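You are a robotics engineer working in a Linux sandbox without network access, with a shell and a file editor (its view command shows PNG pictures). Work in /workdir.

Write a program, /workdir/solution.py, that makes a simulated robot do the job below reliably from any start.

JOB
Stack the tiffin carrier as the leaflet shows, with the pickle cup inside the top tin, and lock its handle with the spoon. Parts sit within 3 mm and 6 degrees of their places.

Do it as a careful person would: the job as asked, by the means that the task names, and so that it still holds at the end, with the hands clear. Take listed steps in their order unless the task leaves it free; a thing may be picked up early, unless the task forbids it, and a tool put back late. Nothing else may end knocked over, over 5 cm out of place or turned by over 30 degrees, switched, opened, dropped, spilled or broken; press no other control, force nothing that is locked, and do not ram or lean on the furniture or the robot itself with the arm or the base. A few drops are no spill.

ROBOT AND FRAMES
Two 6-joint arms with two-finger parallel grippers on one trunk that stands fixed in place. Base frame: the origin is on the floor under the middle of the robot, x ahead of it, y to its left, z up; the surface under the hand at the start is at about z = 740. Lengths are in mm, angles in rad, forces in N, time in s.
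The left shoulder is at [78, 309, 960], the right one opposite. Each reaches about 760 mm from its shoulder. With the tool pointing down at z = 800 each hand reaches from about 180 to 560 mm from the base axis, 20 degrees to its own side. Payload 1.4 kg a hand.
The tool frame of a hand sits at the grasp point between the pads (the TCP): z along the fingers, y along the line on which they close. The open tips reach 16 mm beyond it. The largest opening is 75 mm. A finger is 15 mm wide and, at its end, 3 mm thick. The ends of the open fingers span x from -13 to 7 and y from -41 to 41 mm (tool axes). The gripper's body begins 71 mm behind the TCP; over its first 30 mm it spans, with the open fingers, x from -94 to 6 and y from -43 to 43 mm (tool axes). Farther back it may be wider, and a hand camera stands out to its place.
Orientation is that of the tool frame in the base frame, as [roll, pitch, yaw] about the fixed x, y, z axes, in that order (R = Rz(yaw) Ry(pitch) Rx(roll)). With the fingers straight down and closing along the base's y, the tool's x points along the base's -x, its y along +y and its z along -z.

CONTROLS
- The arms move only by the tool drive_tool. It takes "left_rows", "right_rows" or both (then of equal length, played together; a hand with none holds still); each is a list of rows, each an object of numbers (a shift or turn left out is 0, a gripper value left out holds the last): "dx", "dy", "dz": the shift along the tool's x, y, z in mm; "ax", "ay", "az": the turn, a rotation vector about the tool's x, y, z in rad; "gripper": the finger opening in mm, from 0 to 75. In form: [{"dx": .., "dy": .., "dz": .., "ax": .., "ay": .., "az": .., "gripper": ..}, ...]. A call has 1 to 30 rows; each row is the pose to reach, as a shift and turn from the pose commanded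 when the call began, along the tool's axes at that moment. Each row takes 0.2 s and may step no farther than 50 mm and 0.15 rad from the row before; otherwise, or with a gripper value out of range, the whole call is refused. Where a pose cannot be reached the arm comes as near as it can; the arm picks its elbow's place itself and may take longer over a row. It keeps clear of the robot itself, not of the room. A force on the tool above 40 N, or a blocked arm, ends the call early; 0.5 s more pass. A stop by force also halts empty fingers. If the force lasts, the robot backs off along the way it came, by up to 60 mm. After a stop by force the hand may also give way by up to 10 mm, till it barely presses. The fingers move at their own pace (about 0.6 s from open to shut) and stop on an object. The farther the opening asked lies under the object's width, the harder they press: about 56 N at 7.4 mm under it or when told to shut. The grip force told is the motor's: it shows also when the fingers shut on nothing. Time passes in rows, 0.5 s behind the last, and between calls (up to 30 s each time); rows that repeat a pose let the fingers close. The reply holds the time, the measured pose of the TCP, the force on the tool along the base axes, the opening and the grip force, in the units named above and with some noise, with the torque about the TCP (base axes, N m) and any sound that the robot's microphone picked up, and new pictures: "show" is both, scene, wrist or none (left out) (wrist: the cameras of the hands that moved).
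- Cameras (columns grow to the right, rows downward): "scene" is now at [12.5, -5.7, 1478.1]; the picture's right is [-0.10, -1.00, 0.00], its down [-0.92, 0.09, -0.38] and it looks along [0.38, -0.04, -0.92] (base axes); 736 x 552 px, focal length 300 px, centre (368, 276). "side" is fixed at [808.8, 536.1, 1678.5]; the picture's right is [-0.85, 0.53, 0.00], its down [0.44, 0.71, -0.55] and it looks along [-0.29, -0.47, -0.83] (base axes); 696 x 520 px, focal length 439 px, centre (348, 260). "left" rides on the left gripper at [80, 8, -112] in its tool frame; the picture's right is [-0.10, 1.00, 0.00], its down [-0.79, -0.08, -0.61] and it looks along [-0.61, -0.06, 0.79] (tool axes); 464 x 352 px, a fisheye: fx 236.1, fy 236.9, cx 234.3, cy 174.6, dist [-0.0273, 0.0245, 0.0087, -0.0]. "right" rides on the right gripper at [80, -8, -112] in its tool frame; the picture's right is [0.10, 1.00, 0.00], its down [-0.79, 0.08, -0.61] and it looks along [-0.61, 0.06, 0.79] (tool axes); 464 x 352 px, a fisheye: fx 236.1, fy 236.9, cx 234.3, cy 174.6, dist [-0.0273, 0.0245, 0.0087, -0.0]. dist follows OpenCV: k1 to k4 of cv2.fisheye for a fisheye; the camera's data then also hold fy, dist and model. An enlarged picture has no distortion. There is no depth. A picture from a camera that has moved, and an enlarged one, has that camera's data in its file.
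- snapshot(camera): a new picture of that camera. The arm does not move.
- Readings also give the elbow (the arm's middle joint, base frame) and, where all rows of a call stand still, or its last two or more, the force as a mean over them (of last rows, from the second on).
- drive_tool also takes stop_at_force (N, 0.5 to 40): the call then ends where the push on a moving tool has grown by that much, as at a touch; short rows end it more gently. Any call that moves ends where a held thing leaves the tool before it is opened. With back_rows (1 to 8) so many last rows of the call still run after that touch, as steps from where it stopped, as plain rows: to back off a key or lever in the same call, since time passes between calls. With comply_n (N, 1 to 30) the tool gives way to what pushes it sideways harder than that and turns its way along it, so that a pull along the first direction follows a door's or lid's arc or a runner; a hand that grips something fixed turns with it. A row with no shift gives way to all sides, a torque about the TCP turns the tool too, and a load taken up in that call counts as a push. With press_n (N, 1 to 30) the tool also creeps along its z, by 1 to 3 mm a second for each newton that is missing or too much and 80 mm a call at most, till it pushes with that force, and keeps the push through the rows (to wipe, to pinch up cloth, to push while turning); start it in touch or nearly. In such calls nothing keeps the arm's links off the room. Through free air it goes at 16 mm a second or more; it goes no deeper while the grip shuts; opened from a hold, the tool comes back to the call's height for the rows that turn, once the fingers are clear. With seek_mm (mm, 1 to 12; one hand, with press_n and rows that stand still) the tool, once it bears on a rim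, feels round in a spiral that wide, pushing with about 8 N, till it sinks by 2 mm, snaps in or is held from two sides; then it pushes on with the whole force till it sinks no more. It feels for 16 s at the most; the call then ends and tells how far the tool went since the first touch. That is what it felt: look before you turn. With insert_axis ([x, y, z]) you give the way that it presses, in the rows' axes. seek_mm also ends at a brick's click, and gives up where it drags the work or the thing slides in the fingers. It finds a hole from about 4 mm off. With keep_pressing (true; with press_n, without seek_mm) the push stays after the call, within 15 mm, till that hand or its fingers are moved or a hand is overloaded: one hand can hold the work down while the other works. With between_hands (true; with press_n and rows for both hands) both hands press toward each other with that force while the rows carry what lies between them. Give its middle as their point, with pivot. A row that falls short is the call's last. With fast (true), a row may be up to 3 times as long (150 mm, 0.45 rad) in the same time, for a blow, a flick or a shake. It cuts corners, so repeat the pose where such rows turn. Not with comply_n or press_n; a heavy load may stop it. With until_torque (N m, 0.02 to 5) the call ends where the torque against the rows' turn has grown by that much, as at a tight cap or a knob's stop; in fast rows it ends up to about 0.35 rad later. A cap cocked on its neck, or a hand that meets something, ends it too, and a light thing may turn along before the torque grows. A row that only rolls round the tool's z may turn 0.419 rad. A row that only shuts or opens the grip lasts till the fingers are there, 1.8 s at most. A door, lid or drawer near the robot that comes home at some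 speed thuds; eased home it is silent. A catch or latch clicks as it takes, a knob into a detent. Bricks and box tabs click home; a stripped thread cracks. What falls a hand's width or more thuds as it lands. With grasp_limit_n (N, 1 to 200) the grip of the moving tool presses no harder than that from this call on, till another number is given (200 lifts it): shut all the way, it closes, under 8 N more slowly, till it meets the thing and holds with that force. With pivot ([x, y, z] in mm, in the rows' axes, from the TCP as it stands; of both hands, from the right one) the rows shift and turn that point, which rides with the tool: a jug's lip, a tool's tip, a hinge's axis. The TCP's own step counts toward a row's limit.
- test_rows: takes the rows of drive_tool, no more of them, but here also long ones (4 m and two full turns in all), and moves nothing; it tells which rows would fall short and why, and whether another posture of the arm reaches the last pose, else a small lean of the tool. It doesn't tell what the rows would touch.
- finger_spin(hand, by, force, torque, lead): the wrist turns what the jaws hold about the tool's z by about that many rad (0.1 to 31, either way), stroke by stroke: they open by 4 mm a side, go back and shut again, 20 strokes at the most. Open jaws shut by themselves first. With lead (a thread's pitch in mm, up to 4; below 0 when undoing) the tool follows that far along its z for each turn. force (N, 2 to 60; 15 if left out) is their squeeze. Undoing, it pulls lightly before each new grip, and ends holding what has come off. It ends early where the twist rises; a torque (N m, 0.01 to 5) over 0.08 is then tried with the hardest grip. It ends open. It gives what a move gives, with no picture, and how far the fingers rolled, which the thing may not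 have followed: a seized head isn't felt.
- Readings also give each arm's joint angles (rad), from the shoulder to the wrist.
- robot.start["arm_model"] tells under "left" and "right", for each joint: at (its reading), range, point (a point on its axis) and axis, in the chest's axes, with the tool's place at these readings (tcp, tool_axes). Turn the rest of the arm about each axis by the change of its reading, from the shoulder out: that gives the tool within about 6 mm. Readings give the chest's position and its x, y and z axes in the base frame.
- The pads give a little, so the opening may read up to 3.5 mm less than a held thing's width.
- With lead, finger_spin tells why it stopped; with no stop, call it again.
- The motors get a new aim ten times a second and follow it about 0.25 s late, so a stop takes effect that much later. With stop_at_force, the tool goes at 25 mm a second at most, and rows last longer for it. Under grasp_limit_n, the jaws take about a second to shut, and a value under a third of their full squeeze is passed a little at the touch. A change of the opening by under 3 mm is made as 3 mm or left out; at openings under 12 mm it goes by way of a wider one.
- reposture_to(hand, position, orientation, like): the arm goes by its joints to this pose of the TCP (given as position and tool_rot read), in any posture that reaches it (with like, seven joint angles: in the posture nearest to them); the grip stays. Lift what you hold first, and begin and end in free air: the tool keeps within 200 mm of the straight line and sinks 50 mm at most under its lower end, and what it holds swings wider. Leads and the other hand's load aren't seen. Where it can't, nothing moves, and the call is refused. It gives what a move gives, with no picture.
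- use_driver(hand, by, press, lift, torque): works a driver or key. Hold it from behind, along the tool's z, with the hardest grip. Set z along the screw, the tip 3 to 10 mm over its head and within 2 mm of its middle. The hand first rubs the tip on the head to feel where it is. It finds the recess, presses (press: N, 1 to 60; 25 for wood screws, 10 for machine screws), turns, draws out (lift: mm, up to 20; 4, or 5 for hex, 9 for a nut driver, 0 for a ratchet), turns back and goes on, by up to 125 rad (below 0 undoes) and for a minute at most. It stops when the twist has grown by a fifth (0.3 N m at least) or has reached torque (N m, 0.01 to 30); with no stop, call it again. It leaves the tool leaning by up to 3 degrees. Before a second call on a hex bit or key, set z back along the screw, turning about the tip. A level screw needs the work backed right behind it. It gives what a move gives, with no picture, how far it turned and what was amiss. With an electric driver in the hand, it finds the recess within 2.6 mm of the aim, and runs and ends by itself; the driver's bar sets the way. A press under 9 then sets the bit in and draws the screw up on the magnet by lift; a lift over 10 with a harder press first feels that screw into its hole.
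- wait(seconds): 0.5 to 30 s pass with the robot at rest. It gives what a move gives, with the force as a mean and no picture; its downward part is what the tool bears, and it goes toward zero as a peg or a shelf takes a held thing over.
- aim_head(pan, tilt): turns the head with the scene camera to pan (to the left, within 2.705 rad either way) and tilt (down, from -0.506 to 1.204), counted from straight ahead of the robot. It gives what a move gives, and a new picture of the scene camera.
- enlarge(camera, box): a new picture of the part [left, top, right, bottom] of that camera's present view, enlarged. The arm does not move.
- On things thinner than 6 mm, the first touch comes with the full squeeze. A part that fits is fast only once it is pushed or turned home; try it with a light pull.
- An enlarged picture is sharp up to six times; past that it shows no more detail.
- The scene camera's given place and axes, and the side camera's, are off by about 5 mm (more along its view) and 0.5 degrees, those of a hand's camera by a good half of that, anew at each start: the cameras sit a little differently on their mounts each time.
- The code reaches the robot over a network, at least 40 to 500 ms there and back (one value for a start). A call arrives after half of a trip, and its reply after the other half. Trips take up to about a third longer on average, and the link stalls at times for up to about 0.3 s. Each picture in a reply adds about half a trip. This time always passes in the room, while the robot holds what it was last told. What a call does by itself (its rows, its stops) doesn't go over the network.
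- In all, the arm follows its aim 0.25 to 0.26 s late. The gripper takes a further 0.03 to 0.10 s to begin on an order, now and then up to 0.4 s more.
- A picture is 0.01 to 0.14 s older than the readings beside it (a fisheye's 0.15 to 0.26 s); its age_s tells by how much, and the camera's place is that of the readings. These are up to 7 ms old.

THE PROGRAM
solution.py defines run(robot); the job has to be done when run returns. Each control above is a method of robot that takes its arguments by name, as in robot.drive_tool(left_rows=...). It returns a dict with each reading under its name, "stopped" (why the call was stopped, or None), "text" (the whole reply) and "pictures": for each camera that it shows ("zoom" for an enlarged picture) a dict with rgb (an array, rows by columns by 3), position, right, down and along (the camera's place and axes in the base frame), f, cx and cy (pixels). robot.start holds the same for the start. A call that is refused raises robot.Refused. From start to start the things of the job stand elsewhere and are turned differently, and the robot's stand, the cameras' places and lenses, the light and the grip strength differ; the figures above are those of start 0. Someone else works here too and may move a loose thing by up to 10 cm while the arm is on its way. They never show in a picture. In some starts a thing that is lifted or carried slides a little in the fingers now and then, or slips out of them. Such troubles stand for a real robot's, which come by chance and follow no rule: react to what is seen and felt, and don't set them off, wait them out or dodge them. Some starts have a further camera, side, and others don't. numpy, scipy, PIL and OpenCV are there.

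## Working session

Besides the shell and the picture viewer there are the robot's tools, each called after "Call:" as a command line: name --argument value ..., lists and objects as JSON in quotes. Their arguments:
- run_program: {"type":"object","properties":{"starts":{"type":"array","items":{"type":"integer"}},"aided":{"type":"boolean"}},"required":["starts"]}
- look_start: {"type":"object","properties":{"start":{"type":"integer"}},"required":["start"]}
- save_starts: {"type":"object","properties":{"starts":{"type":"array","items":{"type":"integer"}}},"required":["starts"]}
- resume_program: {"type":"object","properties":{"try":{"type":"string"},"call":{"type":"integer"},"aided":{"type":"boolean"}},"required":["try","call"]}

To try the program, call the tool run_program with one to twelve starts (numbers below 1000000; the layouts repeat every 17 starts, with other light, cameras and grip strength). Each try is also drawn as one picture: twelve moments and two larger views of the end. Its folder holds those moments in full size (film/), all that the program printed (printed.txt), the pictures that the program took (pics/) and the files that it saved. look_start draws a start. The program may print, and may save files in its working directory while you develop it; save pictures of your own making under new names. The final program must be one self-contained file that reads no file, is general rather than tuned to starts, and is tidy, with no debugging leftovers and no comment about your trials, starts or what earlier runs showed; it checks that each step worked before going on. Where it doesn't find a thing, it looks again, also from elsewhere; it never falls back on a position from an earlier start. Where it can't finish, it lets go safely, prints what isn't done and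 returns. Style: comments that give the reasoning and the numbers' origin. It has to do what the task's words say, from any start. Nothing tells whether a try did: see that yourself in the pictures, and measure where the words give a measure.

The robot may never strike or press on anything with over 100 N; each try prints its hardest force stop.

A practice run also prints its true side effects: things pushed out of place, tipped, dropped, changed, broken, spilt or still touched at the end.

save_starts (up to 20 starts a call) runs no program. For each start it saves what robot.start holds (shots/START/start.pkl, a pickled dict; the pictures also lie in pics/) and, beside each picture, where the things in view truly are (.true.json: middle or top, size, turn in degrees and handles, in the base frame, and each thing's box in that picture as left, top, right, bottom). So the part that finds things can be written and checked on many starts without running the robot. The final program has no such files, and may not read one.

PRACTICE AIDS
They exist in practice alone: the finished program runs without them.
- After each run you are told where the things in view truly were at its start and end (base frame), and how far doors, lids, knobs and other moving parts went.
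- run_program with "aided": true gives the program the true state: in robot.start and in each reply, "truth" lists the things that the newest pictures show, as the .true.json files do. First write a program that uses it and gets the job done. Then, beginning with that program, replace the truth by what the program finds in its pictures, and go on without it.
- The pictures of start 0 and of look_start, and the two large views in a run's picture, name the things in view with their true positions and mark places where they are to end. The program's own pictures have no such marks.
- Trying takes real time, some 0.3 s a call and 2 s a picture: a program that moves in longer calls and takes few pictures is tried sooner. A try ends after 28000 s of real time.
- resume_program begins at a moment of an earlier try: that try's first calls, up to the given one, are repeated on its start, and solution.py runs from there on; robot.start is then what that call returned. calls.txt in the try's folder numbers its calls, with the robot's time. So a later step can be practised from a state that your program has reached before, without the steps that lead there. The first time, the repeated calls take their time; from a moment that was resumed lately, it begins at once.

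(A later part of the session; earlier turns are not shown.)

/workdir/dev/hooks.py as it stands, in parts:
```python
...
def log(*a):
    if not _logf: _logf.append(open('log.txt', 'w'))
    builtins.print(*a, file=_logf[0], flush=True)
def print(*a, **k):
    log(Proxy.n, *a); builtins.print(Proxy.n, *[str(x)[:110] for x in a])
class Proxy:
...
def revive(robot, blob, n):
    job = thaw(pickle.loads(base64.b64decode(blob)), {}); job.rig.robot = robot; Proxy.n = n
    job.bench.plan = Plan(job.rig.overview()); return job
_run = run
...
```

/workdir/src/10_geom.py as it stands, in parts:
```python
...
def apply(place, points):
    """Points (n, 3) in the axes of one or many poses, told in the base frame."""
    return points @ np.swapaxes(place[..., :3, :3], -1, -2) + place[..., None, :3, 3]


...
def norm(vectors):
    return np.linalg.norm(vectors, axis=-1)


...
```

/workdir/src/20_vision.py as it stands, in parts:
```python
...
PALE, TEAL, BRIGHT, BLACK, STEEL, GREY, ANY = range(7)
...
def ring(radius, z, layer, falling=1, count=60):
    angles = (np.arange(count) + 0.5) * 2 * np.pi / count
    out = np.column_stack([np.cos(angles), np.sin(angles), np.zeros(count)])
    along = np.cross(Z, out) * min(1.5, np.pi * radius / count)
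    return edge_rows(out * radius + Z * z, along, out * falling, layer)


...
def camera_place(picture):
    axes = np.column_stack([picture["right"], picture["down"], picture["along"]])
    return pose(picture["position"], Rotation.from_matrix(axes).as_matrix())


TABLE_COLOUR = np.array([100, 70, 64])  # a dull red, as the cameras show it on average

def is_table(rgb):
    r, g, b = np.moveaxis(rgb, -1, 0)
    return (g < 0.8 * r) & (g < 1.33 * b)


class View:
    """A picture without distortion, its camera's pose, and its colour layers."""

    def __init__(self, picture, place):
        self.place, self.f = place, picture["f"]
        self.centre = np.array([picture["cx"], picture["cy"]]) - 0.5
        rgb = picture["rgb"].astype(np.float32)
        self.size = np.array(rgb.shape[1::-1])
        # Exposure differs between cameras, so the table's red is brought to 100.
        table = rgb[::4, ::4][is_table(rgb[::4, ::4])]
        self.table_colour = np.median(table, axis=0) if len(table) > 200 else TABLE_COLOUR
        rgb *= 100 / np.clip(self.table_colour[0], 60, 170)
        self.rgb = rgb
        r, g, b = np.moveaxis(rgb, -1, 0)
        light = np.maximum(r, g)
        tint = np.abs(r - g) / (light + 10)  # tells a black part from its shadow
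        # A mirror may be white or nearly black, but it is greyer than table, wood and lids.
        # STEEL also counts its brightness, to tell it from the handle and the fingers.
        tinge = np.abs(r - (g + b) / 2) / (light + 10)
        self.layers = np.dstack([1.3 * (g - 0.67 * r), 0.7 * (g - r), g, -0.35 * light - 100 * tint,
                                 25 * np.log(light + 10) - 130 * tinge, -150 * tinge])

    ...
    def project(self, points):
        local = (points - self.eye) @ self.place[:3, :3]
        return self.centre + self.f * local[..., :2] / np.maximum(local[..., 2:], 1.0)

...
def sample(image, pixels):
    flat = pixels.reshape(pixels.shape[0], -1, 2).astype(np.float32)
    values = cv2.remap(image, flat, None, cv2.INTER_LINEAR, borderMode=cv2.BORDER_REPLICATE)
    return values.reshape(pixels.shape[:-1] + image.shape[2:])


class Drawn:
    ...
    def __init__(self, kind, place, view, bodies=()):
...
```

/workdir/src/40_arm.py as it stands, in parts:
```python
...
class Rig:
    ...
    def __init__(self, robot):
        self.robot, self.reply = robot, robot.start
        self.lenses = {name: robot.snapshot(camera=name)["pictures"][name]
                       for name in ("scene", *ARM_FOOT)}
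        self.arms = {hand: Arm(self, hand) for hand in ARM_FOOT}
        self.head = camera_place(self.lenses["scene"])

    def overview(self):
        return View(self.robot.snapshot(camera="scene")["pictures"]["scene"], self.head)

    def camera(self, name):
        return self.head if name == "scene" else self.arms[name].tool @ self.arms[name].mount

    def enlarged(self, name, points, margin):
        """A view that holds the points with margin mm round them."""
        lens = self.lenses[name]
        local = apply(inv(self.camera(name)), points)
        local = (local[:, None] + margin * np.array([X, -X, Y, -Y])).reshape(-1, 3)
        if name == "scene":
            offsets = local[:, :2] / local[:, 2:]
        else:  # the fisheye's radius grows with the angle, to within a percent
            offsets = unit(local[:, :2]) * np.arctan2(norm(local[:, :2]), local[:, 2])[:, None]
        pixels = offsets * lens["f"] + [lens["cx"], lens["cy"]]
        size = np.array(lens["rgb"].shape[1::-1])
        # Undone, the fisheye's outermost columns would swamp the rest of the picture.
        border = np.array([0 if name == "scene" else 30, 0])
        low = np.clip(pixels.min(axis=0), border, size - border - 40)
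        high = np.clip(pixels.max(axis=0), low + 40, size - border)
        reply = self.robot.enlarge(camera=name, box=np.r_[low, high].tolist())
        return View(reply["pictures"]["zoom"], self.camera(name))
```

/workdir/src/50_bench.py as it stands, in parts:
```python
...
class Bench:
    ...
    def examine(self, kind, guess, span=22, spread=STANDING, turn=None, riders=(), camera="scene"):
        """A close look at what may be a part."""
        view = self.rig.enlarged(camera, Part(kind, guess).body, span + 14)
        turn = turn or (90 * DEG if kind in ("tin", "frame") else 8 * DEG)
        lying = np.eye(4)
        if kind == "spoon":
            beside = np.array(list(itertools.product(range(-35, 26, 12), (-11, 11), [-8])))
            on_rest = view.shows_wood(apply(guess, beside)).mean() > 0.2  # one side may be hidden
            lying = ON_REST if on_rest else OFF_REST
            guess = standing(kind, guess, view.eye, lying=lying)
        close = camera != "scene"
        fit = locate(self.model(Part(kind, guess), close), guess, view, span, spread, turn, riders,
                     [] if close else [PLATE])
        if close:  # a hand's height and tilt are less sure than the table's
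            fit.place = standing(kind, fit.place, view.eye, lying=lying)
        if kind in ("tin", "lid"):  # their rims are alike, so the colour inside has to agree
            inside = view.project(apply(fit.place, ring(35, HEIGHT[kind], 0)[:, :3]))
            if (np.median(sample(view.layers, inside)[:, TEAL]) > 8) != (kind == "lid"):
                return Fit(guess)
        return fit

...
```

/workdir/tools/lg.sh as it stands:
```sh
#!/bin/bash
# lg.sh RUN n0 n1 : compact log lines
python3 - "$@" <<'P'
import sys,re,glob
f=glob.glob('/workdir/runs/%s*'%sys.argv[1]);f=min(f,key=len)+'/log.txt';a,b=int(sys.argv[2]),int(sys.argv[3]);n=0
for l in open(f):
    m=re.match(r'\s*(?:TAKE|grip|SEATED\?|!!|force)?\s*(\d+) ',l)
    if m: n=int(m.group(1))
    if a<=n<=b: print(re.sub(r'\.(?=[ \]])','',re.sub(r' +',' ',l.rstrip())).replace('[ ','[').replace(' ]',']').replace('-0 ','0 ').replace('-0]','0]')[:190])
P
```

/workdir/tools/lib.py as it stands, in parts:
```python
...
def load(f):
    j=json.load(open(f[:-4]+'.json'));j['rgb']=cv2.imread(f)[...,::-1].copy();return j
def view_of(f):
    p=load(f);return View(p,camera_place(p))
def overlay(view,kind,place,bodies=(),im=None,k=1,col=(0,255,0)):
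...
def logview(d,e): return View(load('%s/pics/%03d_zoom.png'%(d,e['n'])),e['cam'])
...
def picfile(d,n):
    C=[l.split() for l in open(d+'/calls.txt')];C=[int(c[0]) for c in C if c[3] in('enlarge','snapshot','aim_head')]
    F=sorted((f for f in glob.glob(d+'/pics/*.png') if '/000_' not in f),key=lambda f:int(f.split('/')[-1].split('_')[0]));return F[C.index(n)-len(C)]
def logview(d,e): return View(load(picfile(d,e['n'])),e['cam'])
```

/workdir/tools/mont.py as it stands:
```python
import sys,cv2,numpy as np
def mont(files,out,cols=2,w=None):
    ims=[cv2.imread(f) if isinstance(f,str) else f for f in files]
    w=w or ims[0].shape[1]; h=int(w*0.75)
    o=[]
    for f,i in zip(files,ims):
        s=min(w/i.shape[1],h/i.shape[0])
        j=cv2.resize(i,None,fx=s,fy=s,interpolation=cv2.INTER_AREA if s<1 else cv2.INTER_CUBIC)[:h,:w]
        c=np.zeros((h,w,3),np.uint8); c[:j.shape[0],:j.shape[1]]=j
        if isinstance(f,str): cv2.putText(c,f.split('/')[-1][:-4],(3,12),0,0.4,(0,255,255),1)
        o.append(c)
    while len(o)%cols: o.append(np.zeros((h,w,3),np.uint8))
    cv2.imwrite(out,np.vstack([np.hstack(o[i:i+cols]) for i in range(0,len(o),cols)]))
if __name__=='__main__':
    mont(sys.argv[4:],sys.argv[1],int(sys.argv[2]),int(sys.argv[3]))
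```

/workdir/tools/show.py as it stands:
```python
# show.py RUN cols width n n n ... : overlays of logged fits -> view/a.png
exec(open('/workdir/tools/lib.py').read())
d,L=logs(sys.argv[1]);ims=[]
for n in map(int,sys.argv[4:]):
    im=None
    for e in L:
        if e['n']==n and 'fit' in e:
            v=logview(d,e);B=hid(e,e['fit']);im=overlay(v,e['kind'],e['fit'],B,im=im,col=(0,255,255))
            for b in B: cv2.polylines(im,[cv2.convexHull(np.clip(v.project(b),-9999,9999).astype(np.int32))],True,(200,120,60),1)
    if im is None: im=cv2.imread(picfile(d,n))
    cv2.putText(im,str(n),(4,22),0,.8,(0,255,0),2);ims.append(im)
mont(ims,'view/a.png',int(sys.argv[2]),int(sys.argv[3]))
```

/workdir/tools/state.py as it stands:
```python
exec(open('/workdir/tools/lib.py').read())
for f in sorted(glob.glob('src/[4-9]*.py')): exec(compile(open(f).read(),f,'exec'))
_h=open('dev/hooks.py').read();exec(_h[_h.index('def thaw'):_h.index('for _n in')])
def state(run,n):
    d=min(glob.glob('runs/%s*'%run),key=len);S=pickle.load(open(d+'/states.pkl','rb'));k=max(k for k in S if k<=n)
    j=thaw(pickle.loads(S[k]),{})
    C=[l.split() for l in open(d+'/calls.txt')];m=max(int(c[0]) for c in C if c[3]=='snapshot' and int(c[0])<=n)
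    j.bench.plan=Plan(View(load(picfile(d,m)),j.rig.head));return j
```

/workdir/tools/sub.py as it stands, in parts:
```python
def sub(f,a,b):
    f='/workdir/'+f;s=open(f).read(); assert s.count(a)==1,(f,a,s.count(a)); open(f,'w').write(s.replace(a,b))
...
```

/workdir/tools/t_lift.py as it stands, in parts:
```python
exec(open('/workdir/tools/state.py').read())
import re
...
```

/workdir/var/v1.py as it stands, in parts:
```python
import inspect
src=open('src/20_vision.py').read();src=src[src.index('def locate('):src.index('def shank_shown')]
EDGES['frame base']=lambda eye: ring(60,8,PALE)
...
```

```bash
cd /workdir
tools/lg.sh 044_start107 176 235 | cut -c1-190; tools/lg.sh 044_start107 295 334 | cut -c1-190
```

```text
 176 examine tin 0.15/0.15 [821.1 155.9 740] t0.0 y2 d[2.1 3.9 0] r[0 0 1.7] F[1 0 0] T 684 -93 740 y90 t0
TAKE 176 t=337 tin left [590.4 330.4 740] -> [410.4 0.7 745] lean 50 cost 8.4 [1.4 -1]
 178 sight_part tin 0.89/0.89 [587.4 327.7 736.5] t2.1 y-28 d[-3 -2.7 -3.5] r[-1.5 1.5 -1.7] F[2 2 0] T 587 333 740 y153 t0
 182 sight_part tin 0.77/0.74 [589.8 330.5 740.3] t0.1 y-27 d[-0.7 0.1 0.3] r[-0.1 -0.1 -1] F[-3 -2 0] T 587 333 740 y153 t0
 grip 191 0 -> 3.6 shift [-2.1 0 5.1] skew [1.6 -1.4 2.8] sag [-2.4 -2.4 -0.3 -2.6 -1.2 2.6] F [2.5 1.7 0]
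 in hand off [0.1 0 0.3] [0 0 0]
 in hand off [0.1 0 0.3] [0 0 0]
 194 watch tin 0.94/0.82 [415.6 3.5 938.2] t1.6 y-93 d[3 -0.4 0.3] r[0 -1.9 -1.6] F[7 -2 0] T 413 4 938 y87 t2
 194 watch frame 0.71/0.69 [410.4 0.7 740] t0.2 y-92 d[0 0 0] r[0 0 0] F[7 -2 0] T 408 2 740 y-92 t0
 199 watch tin 0.94/0.83 [409.1 0.4 920.5] t0.1 y-92 d[-0.7 -0.8 -0.2] r[0 -0.1 0] F[1 -1 -1] T 407 2 920 y88 t1
 199 watch frame 0.75/0.52 [410.4 0.7 740] t0.2 y-92 d[0 0 0] r[0 0 -0.2] F[1 -1 -1] T 408 2 740 y-92 t0
 202 watch tin 0.92/0.81 [410.2 0.7 922.4] t0.4 y-92 d[0.1 0 -0.4] r[-0.1 0 -0.1] F[5 -1 0] T 409 2 922 y88 t1
 202 watch frame 0.73/0.52 [410.4 0.7 740] t0.2 y-92 d[0 0 0] r[0 0 0] F[5 -1 0] T 408 2 740 y-92 t0
 205 watch tin 0.94/0.83 [411.4 0.5 900.1] t0.2 y-92 d[0 0.1 0.5] r[0.1 0.1 0] F[2 -1 -1] T 410 2 900 y88 t1
 205 watch frame 0.79/0.51 [410.4 0.7 740] t0.2 y-92 d[0 0 0] r[0 0 -0.1] F[2 -1 -1] T 408 2 740 y-92 t0
 207 watch tin 0.93/0.81 [411 0.7 864.2] t0.1 y-92 d[0.9 0.7 0] r[0.1 -0.3 0.2] F[0 1 1] T 409 2 865 y88 t1
 207 watch frame 0.78/0.41 [410.5 0.7 740] t0.2 y-92 d[0.1 0 0] r[0 0 -0.1] F[0 1 1] T 408 2 740 y-92 t0
 209 watch tin 0.89/0.77 [409.8 1.5 813.9] t0.2 y-92 d[0 -0.3 -0.2] r[0.1 0 -0.1] F[-2 0 1] T 408 3 814 y88 t0
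 209 watch frame 0.87/0.49 [410.8 0.8 740] t0.2 y-92 d[0.3 0 0] r[0 0 0] F[-2 0 1] T 408 2 740 y-92 t0
 force 210 [-2.2 1.8 12.3] [464.0, -6.4, 825.6]
 force 212 [-3.8 4 13] [466.5, -6.7, 825.2]
 force 213 [-6.6 4 15.5] [466.0, -7.2, 824.8]
 214 watch tin 0.90/0.78 [413.7 -2.6 789] t2.0 y-91 d[0.2 0.9 2.5] r[1.1 1.5 0.8] F[-7 4 16] T 412 -1 791 y89 t2
 214 watch frame 0.63/0.31 [413.4 -1.4 740] t0.2 y-92 d[2.7 -2.2 0] r[0 0 0.3] F[-7 4 16] T 411 0 740 y-91 t1
214 Trying again: the tin doesn't line up with its place
 grip 222 22 -> 21.6 shift [-2.1 0 5.1] skew [1.6 -1.4 2.8] sag [-1.7 -8.9 1 -6.5 -5.2 3.1] F [-2.9 -0.8 1.5]
 226 examine frame 0.91/0.72 [410.5 -0.2 740] t0.2 y-92 d[-3 1.2 0] r[0 0 -0.4] F[1 0 -2] T 408 1 740 y-92 t0
 227 examine tin on frame 0.89/0.89 [410 -1.1 745.1] t0.4 y-92 d[-0.5 -0.9 0.1] r[-0.1 0.2 0] F[1 0 -2] T 409 0 745 y88 t0
 228 examine tin on frame 0.89/0.89 [410.2 -1 744.7] t0.4 y-92 d[-0.3 -0.8 -22.2] r[-0.1 0.2 0] F[1 0 -2] T 409 0 745 y88 t0
 230 examine tin 0.84/0.84 [588.6 334.2 739.9] t0.0 y-30 d[0.6 -0.8 -0.1] r[0 0 -29.6] F[1 0 -2] T 585 337 740 y150 t0
 231 examine tin 0.14/0.14 [818.7 -435.4 740] t0.0 y-82 d[2.7 0.6 0] r[0 0 -82.1] F[1 0 -2] T 684 -93 740 y90 t0
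 232 examine tin 0.12/0.12 [793.1 -385.2 740] t0.0 y25 d[-1.9 -21.2 0] r[0 0 25.4] F[1 0 -2] T 684 -93 740 y90 t0
 233 examine tin 0.16/0.16 [821.1 155.9 740] t0.0 y-50 d[2.1 0.9 0] r[0 0 -50.3] F[1 0 -2] T 684 -93 740 y90 t0
TAKE 233 t=473 tin left [588.6 334.2 739.9] -> [410.5 -0.2 745] lean 50 cost 10.5 [1.4 -1]
 235 sight_part tin 0.97/0.97 [585.3 330.7 736.8] t2.3 y-31 d[-3.3 -3.5 -3.1] r[-1.6 1.6 -1.7] F[-4 -1 0] T 585 337 740 y150 t0
 295 sight_part tin 0.85/0.73 [587.3 336.5 740.3] t0.1 y-33 d[0.6 0.3 0.4] r[0 -0.1 0.2] F[-2 -1 -1] T 584 339 740 y147 t0
 299 sight_part tin 0.83/0.73 [586.9 336.8 740] t0.1 y-33 d[0.2 0.6 0.1] r[0 0 0.1] F[3 0 -1] T 584 339 740 y147 t0
 grip 300 0 -> 2.5 shift [1.2 -2.5 3.7] skew [1.3 -1.8 0.1] sag [-3.5 0.1 -10 1.8 0.2 1.9] F [0.8 0.1 -0.6]
 302 sight_load tin 0.67/0.51 [582 336.9 765.2] t0.6 y-31 d[0.2 1.1 0.3] r[0.6 -1 2.3] F[0 0 -2] T 578 340 765 y149 t1
 in hand off [1.1 0.8 0.3] [-2.1 -0.2 -1.5]
 304 sight_load tin 0.83/0.64 [537.7 177.6 787.6] t0.5 y30 d[-0.1 -0.6 0.2] r[-0.2 -0.1 -0.3] F[-5 2 -1] T 535 173 793 y-150 t2
 in hand off [1.2 0.2 0] [-1.7 -0.2 -1.3]
 305 watch tin 0.96/0.56 [540.3 171.9 790.2] t1.6 y29 d[2.6 -5.7 2.6] r[-0.5 -1.8 -0.3] F[-5 2 -1] T 535 173 793 y-150 t2
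 310 watch tin 0.98/0.61 [539.5 176 753.3] t0.2 y30 d[-0.5 -0.3 -0.2] r[0 0.2 -0.1] F[0 0 -2] T 535 177 756 y-150 t0
 grip 312 22 -> 21.6 shift [0.5 -5.7 3.1] skew [-0.5 -1.7 -0.4] sag [-1.4 -3.9 -8.3 -4.3 7.1 -0.2] F [0.6 -0.6 0.6]
 316 examine frame 0.92/0.73 [413.2 -2.2 739.9] t0.2 y-93 d[0 0 0] r[0 0 0] F[1 0 -1] T 410 -1 740 y-93 t0
 317 examine tin on frame 0.91/0.91 [412.6 -3.2 745.3] t0.4 y-93 d[-0.6 -1.1 0.4] r[-0.1 0.2 0] F[1 0 -1] T 411 -2 745 y87 t0
 318 examine tin on frame 0.89/0.89 [412.7 -3.2 745.1] t0.4 y-93 d[-0.5 -1 -21.9] r[-0.1 0.2 0] F[1 0 -1] T 411 -2 745 y87 t0
 320 examine tin 0.12/0.12 [819.1 -434.4 740] t0.0 y-61 d[3.1 1.6 0] r[0 0 -60.7] F[1 0 -1] T 684 -93 740 y90 t0
 321 examine tin 0.12/0.12 [793 -385.4 740] t0.0 y-52 d[-2 -21.4 0] r[0 0 -51.5] F[1 0 -1] T 684 -93 740 y90 t0
 322 examine tin 0.14/0.14 [821 155.9 740] t0.0 y2 d[2 3.9 0] r[0 0 1.8] F[1 0 -1] T 684 -93 740 y90 t0
TAKE 322 t=690 tin right [540 176 740] -> [413.2 -2.2 744.9] lean 50 cost 9.6 [1.7 1]
 grip 323 22 -> 22.0 shift [0 0 0] skew [0 0 0] sag [0.6 0.3 -2.1 0.1 0.7 -0.1] F [0.1 -0.2 -0.6]
 325 sight_part tin 0.97/0.97 [538.7 188.2 753] t5.4 y34 d[-1.3 12.2 13] r[-0.2 -5.4 4.1] F[-5 -4 1] T 536 177 740 y-150 t0
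 328 sight_part tin 0.87/0.83 [540.4 177 743.2] t0.3 y30 d[0.4 1 3.2] r[0.2 -0.2 0.3] F[-3 -1 0] T 536 177 740 y-150 t0
 force 331 [-9.8 -10.3 6.1] [569.3, 147.4, 810.1]
 !! 332 stopped in row 9 (right hand): the arm was blocked (hand on something outside); the commanded pose is now the measured one ['stopped in row 9 (right hand): the arm was blocked (hand 
332 Trying again: the right arm was stopped: stopped in row 9 (right hand): the arm was blocked (hand on something outside); the commanded pose is now the measured one
 reposture 335 [566.3 144.8 820.3] [569.1, 146.9, 831.5] None
```

```bash
cd /workdir; tools/lg.sh 044_start107 137 175 | cut -c1-170 | grep -v "0.1./0.1"; python3 tools/show.py 044_start107 3 560 171 214 227; sed -n 171p runs/044_start107/calls.txt
```

```text
 137 examine tin on frame 0.27/0.27 [395.4 0.3 770.7] t1.7 y-80 d[-14.8 -0.4 3.6] r[-1 -1.5 11.9] F[2 2 0] T 684 -93 740 y90 t0
TAKE 138 t=247 tin left [569.5 502.8 740] -> [410.2 0.7 745] lean 50 cost 8.8 [1.4 -1]
 140 sight_part tin 0.97/0.97 [563 504.9 731.8] t2.4 y-87 d[-6.6 2.1 -8.2] r[0 2.4 -0.1] F[-5 1 0] T 566 505 740 y-86 t0
 143 sight_part tin 0.95/0.92 [569.8 504 740.8] t0.2 y-88 d[0.3 1.2 0.8] r[0 -0.2 -0.9] F[-1 0 -1] T 566 505 740 y-86 t0
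 grip 146 0 -> 3.6 shift [1.7 -4.3 5.2] skew [0 -2.2 1] sag [-1 -3.9 -3.7 0.9 -0.2 1] F [1.9 -0.3 0.1]
 in hand off [-0.5 0 -0.2] [0 0 0]
 in hand off [-0.5 0 -0.2] [0 0 0]
 150 watch tin 0.94/0.81 [412.7 2.1 939.4] t1.9 y87 d[3.3 -0.6 -0.4] r[-0.1 -2.2 -2.2] F[6 -1 1] T 410 3 939 y87 t3
 150 watch frame 0.88/0.86 [410.3 0.7 740] t0.2 y-92 d[0.1 -0.1 0] r[0 0 0] F[6 -1 1] T 407 2 740 y-92 t0
 155 watch tin 0.93/0.82 [409.7 0.1 922.6] t0.2 y88 d[-1.2 -0.9 0] r[-0.1 -0.1 0] F[0 0 -1] T 408 1 923 y88 t1
 155 watch frame 0.89/0.63 [410.2 0.7 740] t0.2 y-92 d[0 0.1 0] r[0 0 0] F[0 0 -1] T 407 2 740 y-92 t0
 158 watch tin 0.94/0.81 [410.4 0.3 898.8] t0.3 y88 d[-0.1 -0.1 -0.2] r[0.1 0 0] F[-6 2 -2] T 409 1 899 y88 t1
 158 watch frame 0.92/0.59 [410.2 0.7 740] t0.2 y-92 d[0 0 0] r[0 0 0] F[-6 2 -2] T 407 2 740 y-92 t0
 160 watch tin 0.94/0.82 [409.4 1.1 862.7] t0.1 y88 d[0.2 -0.1 -0.3] r[0.1 -0.3 0.1] F[0 0 0] T 407 2 863 y88 t1
 160 watch frame 0.90/0.45 [410.3 0.7 740] t0.2 y-92 d[0 0 0] r[0 0 0] F[0 0 0] T 407 2 740 y-92 t0
 162 watch tin 0.93/0.81 [410.7 0.3 813.1] t0.2 y88 d[0.5 0.2 0.4] r[0 0 0.1] F[-2 1 1] T 409 2 814 y88 t1
 162 watch frame 0.89/0.52 [410.3 0.7 740] t0.2 y-92 d[0 -0.1 0] r[0 0 0] F[-2 1 1] T 407 2 740 y-92 t0
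 164 watch tin on frame 0.80/0.71 [408.8 1 755.5] t0.4 y88 d[-0.4 -0.3 0.1] r[-0.2 -0.2 -0.3] F[-2 0 1] T 407 3 756 y88 t1
 164 watch frame 0.97/0.44 [410.1 0.7 740] t0.2 y-92 d[-0.1 0 0] r[0 0 -0.1] F[-2 0 1] T 407 2 740 y-92 t0
 grip 166 22 -> 21.6 shift [0.1 -3.7 2.2] skew [-0.3 -2.8 -2.3] sag [-2.3 -6.3 -0.7 -4.4 -8.5 4.7] F [-2 0.1 0.3]
 170 examine frame 0.91/0.70 [410.4 0.7 740] t0.2 y-92 d[0.3 0 0] r[0 0 0.1] F[1 0 0] T 408 2 740 y-92 t0
 171 examine tin on frame 0.88/0.88 [410.1 -0.1 744.9] t0.4 y-92 d[-0.4 -0.7 0] r[0 0.2 -0.1] F[1 0 0] T 409 1 745 y88 t0
 172 examine tin on frame 0.89/0.89 [410.1 0 744.8] t0.4 y-92 d[-0.3 -0.7 -22.2] r[-0.1 0.2 -0.1] F[1 0 0] T 409 1 745 y88 t0
171 338.2 s enlarge
```

View /workdir/view/a.png

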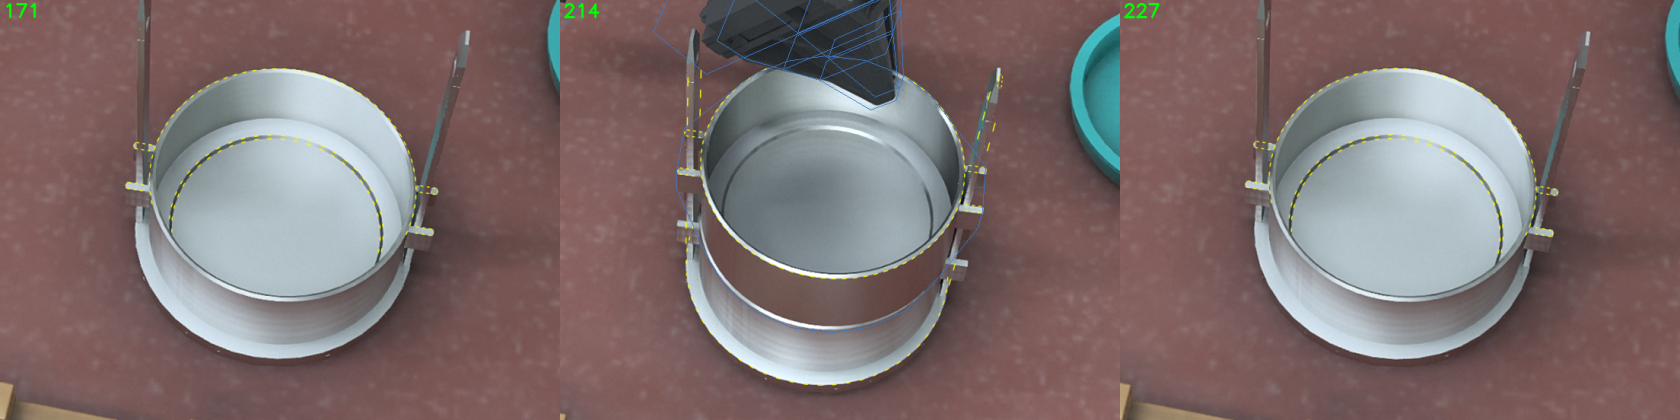

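```bash
cd /workdir; cat > tools/t_col.py <<'E'
exec(open('/workdir/tools/lib.py').read())
R=[]
for d in sorted(glob.glob('runs/03[49]*')+glob.glob('runs/04*')):
    if not os.path.exists(d+'/log.pkl'): continue
    L=[e for e in pickle.load(open(d+'/log.pkl','rb')) if e['who']=='examine' and e['share']>.7]
    def col(k,r,z):
        e=[e for e in L if e['kind']==k][:1]
        if not e: return np.full(3,np.nan),None
        v=logview(d,e[0]);return np.median(sample(v.rgb,v.project(apply(e[0]['fit'],ring(r,z,0)[:,:3]))),axis=0),v
    (t,v),(l,_),(f,_),(h,_)=col('tin',35,48),col('lid',35,20),col('frame',30,5),col('handle',6,46)
    if v is None: continue
    T=v.table_colour;R.append([int(d.split('start')[1]),T[0],T[1]/T[0],T[2]/T[0],f[0],f[1]/f[0],f[2]/f[0],t[1]/t[0],l[1]/l[0],h[1],h[1]/h[0],T[1]/T[0]/(f[1]/f[0])])
R=np.array(R);np.set_printoptions(precision=2)
print('start tR tG/R tB/R | frameR G/R B/R | tin G/R | lid G/R | handle G G/R | table/steel');print(len(R));print(np.nanpercentile(R,[0,10,50,90,100],axis=0))
print(R[np.argsort(R[:,5])][[0,1,2,-4,-3,-2,-1]]);m=~np.isnan(R[:,5]);print(np.corrcoef(R[m,2],R[m,5])[0,1])
E
python3 tools/t_col.py
```

```text
start tR tG/R tB/R | frameR G/R B/R | tin G/R | lid G/R | handle G G/R | table/steel
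68
[[  0.    86.     0.6    0.5  133.93   0.92   0.82   0.93   1.95  48.62   0.92   0.62]
 [ 11.8  101.7    0.62   0.51 137.97   0.97   0.85   0.96   2.1   53.17   0.97   0.64]
 [ 69.5  130.     0.65   0.57 144.65   1.     0.93   1.     2.25  57.61   1.01   0.65]
 [102.3  149.     0.67   0.62 151.38   1.03   0.99   1.04   2.37  61.75   1.04   0.66]
 [110.   170.     0.71   0.7  155.34   1.08   1.11   1.09   2.74  76.31   1.11   0.68]]
[[ 60.   169.     0.6    0.51 144.2    0.92   0.85   0.93   2.15  55.97   0.93   0.66]
 [ 71.   156.     0.6    0.5  141.04   0.92   0.82   0.93   2.03  51.98   0.92   0.65]
 [ 75.   144.     0.6    0.51 142.51   0.93   0.84   0.93   2.18  49.43   0.94   0.64]
 [ 48.   130.     0.67   0.6  136.4    1.04   0.99   1.04   2.41  56.2    1.05   0.65]
 [  6.   107.     0.7    0.7  150.87   1.07   1.11   1.07   2.44  62.56   1.08   0.66]
 [ 93.    92.     0.71   0.63 148.17   1.07   0.99   1.07   2.28  67.02   1.09   0.66]
 [107.   127.     0.7    0.69 144.91   1.08   1.11   1.09   2.74  59.01   1.11   0.65]]
0.9122593269608834
```

```bash
cd /workdir; ls runs/044_start107/pics | head -14; python3 - <<'E'
exec(open('tools/lib.py').read())
np.set_printoptions(precision=3)
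for cam in ('scene','left','right'):
    R=[]
    for d in sorted(glob.glob('runs/03[49]*')+glob.glob('runs/04[0134]*')):
        f=sorted(glob.glob(d+'/pics/00?_%s.png'%cam))
        if not f: continue
        rgb=cv2.imread(f[0])[...,::-1].astype(float);T=np.median(rgb[is_table(rgb)],axis=0)
        h,w=rgb.shape[:2]
        # fingers / grey reference
        g=rgb[(rgb.max(2)-rgb.min(2)<.25*rgb.max(2))&(rgb.max(2)<230)&(rgb.max(2)>25)].mean(0)
        R.append([T[0],T[1]/T[0],T[2]/T[0],is_table(rgb).mean(),g[1]/g[0],T[1]/T[0]/(g[1]/g[0])])
    R=np.array(R);print(cam,len(R));print(np.percentile(R,[0,10,50,90,100],axis=0))
E
```

```text
000_left.json
000_left.png
000_right.json
000_right.png
000_scene.json
000_scene.png
000_side.json
000_side.png
001_scene.json
001_scene.png
002_left.json
002_left.png
003_right.json
003_right.png
scene 68
[[ 76.      0.617   0.524   0.087   0.921   0.65 ]
 [ 85.      0.639   0.533   0.111   0.949   0.668]
 [103.      0.672   0.603   0.15    0.981   0.683]
 [122.      0.699   0.645   0.21    1.009   0.697]
 [142.      0.735   0.717   0.242   1.052   0.71 ]]
left 68
[[ 74.      0.623   0.518   0.319   0.926   0.655]
 [ 91.7     0.639   0.536   0.368   0.95    0.662]
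 [108.      0.667   0.588   0.445   0.975   0.682]
 [135.      0.698   0.649   0.485   1.007   0.7  ]
 [156.      0.737   0.717   0.521   1.042   0.731]]
right 68
[[ 69.      0.608   0.5     0.24    0.912   0.663]
 [ 83.      0.642   0.546   0.417   0.942   0.67 ]
 [ 98.      0.681   0.607   0.463   0.983   0.689]
 [120.9     0.698   0.654   0.489   1.007   0.709]
 [131.      0.763   0.755   0.513   1.029   0.757]]
```

```bash
cd /workdir; python3 - <<'E'
exec(open('tools/sub.py').read())
sub('src/20_vision.py','np.array([100, 70, 64])','np.array([100, 67, 60])')
sub('src/20_vision.py','''    return (g < 0.8 * r) & (g < 1.33 * b)

''','''    return (g < 0.8 * r) & (g < 1.33 * b)


def table_colour(rgb):
    table = rgb[::4, ::4][is_table(rgb[::4, ::4])]
    return np.median(table, axis=0) if len(table) > 200 else TABLE_COLOUR


def white_balance(picture):
    """The gains that take a camera's colour cast out, going by the table."""
    gains = TABLE_COLOUR / table_colour(picture["rgb"])
    return np.clip(gains / gains[0], 0.8, 1.2)

''')
sub('src/20_vision.py','def __init__(self, picture, place):','def __init__(self, picture, place, gains):')
sub('src/20_vision.py','''        rgb = picture["rgb"].astype(np.float32)
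''','''        rgb = (picture["rgb"] * gains).astype(np.float32)
''')
sub('src/20_vision.py','''        table = rgb[::4, ::4][is_table(rgb[::4, ::4])]
        self.table_colour = np.median(table, axis=0) if len(table) > 200 else TABLE_COLOUR
''','''        self.table_colour = table_colour(rgb)
''')
sub('src/40_arm.py','''        self.arms = {hand''','''        self.gains = {name: white_balance(lens) for name, lens in self.lenses.items()}
        self.arms = {hand''')
sub('src/40_arm.py','''        return View(self.robot.snapshot(camera="scene")["pictures"]["scene"], self.head)
''','''        reply = self.robot.snapshot(camera="scene")
        return View(reply["pictures"]["scene"], self.head, self.gains["scene"])
''')
sub('src/40_arm.py','View(reply["pictures"]["zoom"], self.camera(name))','View(reply["pictures"]["zoom"], self.camera(name), self.gains[name])')
sub('src/50_bench.py','''            if (np.median(sample(view.layers, inside)[:, TEAL]) > 8) != (kind == "lid"):
''','''            red, green, _ = np.median(sample(view.rgb, inside), axis=0)
            if (green > 1.45 * red) != (kind == "lid"):  # a lid's is twice as strong
''')
sub('tools/lib.py',"p=load(f);return View(p,camera_place(p))","p=load(f);return View(p,camera_place(p),white_balance(p))")
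sub('tools/lib.py',"def logview(d,e): return View(load(picfile(d,e['n'])),e['cam'])","""_G={}
def gains_of(d,cam):
    if (d,cam) not in _G:
        f=sorted(glob.glob(d+'/pics/00?_%s.png'%cam));_G[d,cam]=white_balance(load(f[0])) if f else 1
    return _G[d,cam]
def which_cam(d,e):
    if e['cam'][2,3]>1300: return 'scene'
    if e['who']=='stereo': return 'left'
    if d not in _G: _G[d]=[x for x in pickle.load(open(d+'/log.pkl','rb')) if x['who']=='seen']
    return min(_G[d],key=lambda x:abs(x['n']-e['n'])+abs(norm(x['reading'][:3,3]-e['cam'][:3,3])-138)/10)['hand']
def logview(d,e): return View(load(picfile(d,e['n'])),e['cam'],gains_of(d,which_cam(d,e)))""")
sub('tools/state.py',"j.rig.head))","j.rig.head,gains_of(d,'scene')))")
sub('dev/hooks.py',"job.rig.robot = robot; Proxy.n = n","job.rig.robot = robot; Proxy.n = n\n    if not hasattr(job.rig, 'gains'): job.rig.gains = dict(scene=1, left=1, right=1)")
E
grep -n "View(" tools/*.py | grep -v "^tools/lib\|^tools/state" | cut -d: -f1 | sort -u | tr '\n' ' '
for r in 044_start107 040_start60; do python3 tools/regress.py $r 'frame,tin,tin on frame,lid,lid in tin,cup,cup in tin,handle,spoon,spoon on table' 2>&1 | cut -c1-140 | tail -34; done
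```

```text
tools/t_cand.py tools/t_links.py tools/t_plan.py tools/t_spoon.py tools/t_wrist.py 7 differ
044_start107 10 examine frame 0.56->0.54 d[-0.6 -0.4  0.8] r[  0.7  -0.2 -84.9]
044_start107 11 examine frame 0.51->0.50 d[-0.2 -0.1  0.2] r[ 0.   0.  -4.2]
044_start107 88 watch handle 0.79->0.79 d[ 2.8 -3.3 -5.6] r[-0.7  0.1 -0.1]
044_start107 30 sight_part lid 0.05->0.06 d[-0.4 -8.   7.1] r[-0.   0.7  0. ]
044_start107 23 examine spoon 0.90->0.96 d[ 1.  -0.2 -3. ] r[-0.1 -0.   0. ]
044_start107 75 sight_part handle 0.81->0.93 d[ 0.4 -0.  -0.6] r[ 0.   0.3 -0. ]
044_start107 72 sight_part handle 0.84->0.96 d[ 0.4  0.1 -0.7] r[-0.   0.6  0. ]
('examine', 'frame') 15 mean 0.840 0.840 min 0.51 0.50
('examine', 'lid') 4 mean 1.000 1.000 min 1.00 1.00
('examine', 'tin') 8 mean 0.894 0.897 min 0.82 0.82
('examine', 'handle') 1 mean 0.984 0.978 min 0.98 0.98
('examine', 'cup') 1 mean 1.000 1.000 min 1.00 1.00
('examine', 'spoon') 1 mean 0.901 0.962 min 0.90 0.96
('sight_part', 'lid') 6 mean 0.818 0.819 min 0.05 0.06
('sight_load', 'lid') 2 mean 1.000 1.000 min 1.00 1.00
('watch', 'lid') 3 mean 0.992 0.992 min 0.98 0.98
('sight_part', 'handle') 4 mean 0.870 0.952 min 0.81 0.93
('sight_load', 'handle') 2 mean 0.960 0.954 min 0.95 0.94
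('watch', 'handle') 2 mean 0.753 0.765 min 0.71 0.74
('sight_part', 'frame') 4 mean 0.719 0.718 min 0.66 0.66
('sight_load', 'frame') 2 mean 0.736 0.735 min 0.72 0.72
('watch', 'frame') 26 mean 0.850 0.843 min 0.63 0.61
('sight_part', 'tin') 22 mean 0.904 0.896 min 0.74 0.74
('watch', 'tin') 20 mean 0.927 0.926 min 0.85 0.87
('watch', 'tin on frame') 1 mean 0.798 0.791 min 0.80 0.79
('examine', 'tin on frame') 14 mean 0.897 0.889 min 0.88 0.88
('sight_load', 'tin') 2 mean 0.748 0.748 min 0.67 0.67
1 differ
040_start60 372 watch handle 0.86->0.98 d[-0.3  0.   0. ] r[ 0.1  0.2 -0. ]
('examine', 'frame') 13 mean 0.887 0.888 min 0.82 0.81
('examine', 'lid') 3 mean 0.957 0.957 min 0.87 0.87
('examine', 'tin') 6 mean 0.922 0.926 min 0.87 0.88
('examine', 'handle') 2 mean 0.832 0.817 min 0.82 0.76
('examine', 'cup') 1 mean 1.000 1.000 min 1.00 1.00
('examine', 'spoon') 1 mean 0.960 0.961 min 0.96 0.96
('sight_part', 'lid') 12 mean 0.966 0.966 min 0.90 0.90
('sight_load', 'lid') 8 mean 0.970 0.968 min 0.90 0.90
('watch', 'lid') 11 mean 0.979 0.979 min 0.91 0.91
('sight_part', 'frame') 4 mean 0.742 0.733 min 0.72 0.71
('sight_load', 'frame') 2 mean 0.746 0.744 min 0.74 0.73
('watch', 'frame') 49 mean 0.870 0.873 min 0.78 0.80
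('sight_part', 'tin') 17 mean 0.864 0.863 min 0.68 0.67
('sight_load', 'tin') 4 mean 0.770 0.756 min 0.72 0.69
('watch', 'tin') 17 mean 0.951 0.951 min 0.89 0.89
('watch', 'lid in tin') 3 mean 0.896 0.876 min 0.84 0.81
('examine', 'lid in tin') 3 mean 0.992 0.982 min 0.99 0.98
('sight_part', 'cup') 3 mean 0.991 0.993 min 0.97 0.98
('examine', 'cup in tin') 1 mean 0.981 0.981 min 0.98 0.98
('sight_part', 'handle') 7 mean 0.757 0.786 min 0.70 0.74
('sight_load', 'handle') 5 mean 0.797 0.817 min 0.78 0.79
('sight_part', 'lid in tin') 4 mean 0.970 0.974 min 0.92 0.94
('watch', 'handle') 4 mean 0.923 0.975 min 0.86 0.95
('sight_part', 'spoon') 8 mean 0.902 0.901 min 0.82 0.81
('sight_load', 'spoon') 4 mean 0.929 0.923 min 0.82 0.79
('watch', 'spoon') 14 mean 0.958 0.936 min 0.91 0.89
```

```bash
cd /workdir; tools/lg.sh 044_start108 672 691 | grep -v spoon_in_posts | cut -c1-330;  grep TAKE runs/044_start108/log.txt | cut -c1-150
```

```text
 673 watch spoon 0.93/0.27 [383.5 -100.7 898.2] t1.4 y-98 d[-0.2 -0.7 0] r[0 0 -0.1] F[1 0 0] T 391 -103 896 y-98 t2
 674 stereo spoon 0.78/0.28 [383.8 -100.7 897.8] t1.5 y-98 d[0.3 0 -0.4] r[0.1 0 0.1] F[1 0 0] T 391 -103 896 y-98 t2
 tip [-70.3 0.3 0.8] bowl [108.7 -0.2 -0.5] rot [1.5 0.4 -0.2] shown 80
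 674 watch frame 0.79/0.43 [389.9 -51.4 740.2] t0.1 y-97 d[0 0 0] r[0 0 0] F[1 0 0] T 397 -53 740 y83 t0
 676 watch spoon 0.90/0.24 [386.5 -87.1 899] t1.6 y-97 d[0.5 -0.2 0.1] r[0 0 -0.1] F[-3 -3 -1] T 393 -89 898 y-98 t2
 677 stereo spoon 0.82/0.27 [386.1 -86.9 899.7] t1.8 y-98 d[-0.4 0.3 0.6] r[-1.3 0.2 -0.9] F[-3 -3 -1] T 393 -89 898 y-98 t2
 tip [-84.3 2 0.3] bowl [94.7 -0.5 3.3] rot [1.6 -1 -0.8] shown 65
 677 watch frame 0.83/0.45 [389.9 -51.4 740.2] t0.1 y-97 d[0 0 0] r[0 0 0] F[-3 -3 -1] T 397 -53 740 y83 t0
 !! 680 None ['right hand out of reach, approached as far as the arm can: row 1 (row 1: the arm would meet the other arm; short by 4.0 mm and 0.017 rad)']
680 Trying again: the right arm was stopped: out of reach
 grip 681 42 -> 42.2 shift [-10.5 7.4 -4] skew [6.5 -3.7 -1.2] sag [-0.6 -4.6 5.5 -7.9 -2.8 5.5] F [-2.6 -1.3 -0.5]
 !! 682 None ['right hand out of reach, approached as far as the arm can: row 3 (row 3: the arm would meet the other arm; short by 5.0 mm and 0.0 rad)']
682 Trying again: the right arm was stopped: out of reach
 !! 683 None ['right hand out of reach, approached as far as the arm can: row 2 (row 2: the arm would meet the other arm; short by 10.0 mm and 0.0 rad)']
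683 Trying again: the right arm was stopped: out of reach
 !! 684 None ['right hand out of reach, approached as far as the arm can: row 2 (row 2: the arm would meet the other arm; short by 8.0 mm and 0.0 rad)']
684 Trying again: the right arm was stopped: out of reach
 !! 685 None ['right hand out of reach, approached as far as the arm can: row 2 (row 2: the arm would meet the other arm; short by 6.0 mm and 0.0 rad)']
685 Trying again: the right arm was stopped: out of reach
 !! 686 None ['right hand out of reach, approached as far as the arm can: row 3 (row 3: the arm would meet the other arm; short by 7.0 mm and 0.0 rad)']
686 Trying again: the right arm was stopped: out of reach
 !! 687 None ['right hand out of reach, approached as far as the arm can: row 5 (row 5: the arm would meet the other arm; short by 4.0 mm and 0.0 rad)']
 reposture 689 [381.8 -165.7 949.3] [381.5, -165.9, 948.4] None
691 Not done, as the right arm was stopped: out of reach Still to go on: spoon.
TAKE 49 t=28 handle right [287.5 -45.2 740. ] -> [ 504. -436.  740.] lean 0 cost 0.7 across
TAKE 80 t=109 frame right [416.1 -30.2 740. ] -> [390. -50. 740.] lean 20 cost 0.5 90
TAKE 120 t=165 tin right [ 534.4 -264.8  740. ] -> [388.6 -51.8 745. ] lean 30 cost 4.2 [1.7 1. ]
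TAKE 165 t=251 lid right [ 392.9 -225.   740. ] -> [389.3 -51.6 775.3] lean 10 cost 3.2 None
TAKE 207 t=319 tin left [466.7 193.9 740. ] -> [ 324. -238.  740.] lean 40 cost 8.1 [ 2.3 -1. ]
TAKE 242 t=387 tin left [467.9 196.  739.9] -> [ 324. -238.  740.] lean 40 cost 8.9 [ 1.2 -1. ]
TAKE 286 t=474 tin right [ 324. -238.  740.] -> [389.7 -51.9 791.3] lean 20 cost 4.0 [1. 1.]
TAKE 329 t=545 lid right [ 339.5 -403.7  740. ] -> [389.8 -51.3 821.6] lean 20 cost 2.7 None
TAKE 369 t=613 tin left [424.7 381.3 740. ] -> [389.9 -51.6 837.7] lean 30 cost 2.8 [ 2.1 -1. ]
TAKE 415 t=688 cup right [ 562.3 -123.   740. ] -> [389.8 -51.8 842.5] lean 30 cost 3.7 None
TAKE 458 t=760 lid right [326.8 183.3 740. ] -> [389.6 -51.8 868.2] lean 30 cost 3.3 None
TAKE 505 t=840 handle right [ 504. -436.  740.] -> [390.2 -51.4 888.1] lean 20 cost 5.2 along
TAKE 556 t=922 spoon right [189.8   3.  761. ] -> [ 381.2 -119.8  898.8] lean 10 cost 4.0 [-15.  -45.  -52.5]
TAKE 633 t=1042 spoon right [ 381.5 -118.1  897.3] -> [387.4 -71.3 897.7] lean 0 cost 2.2 0
```

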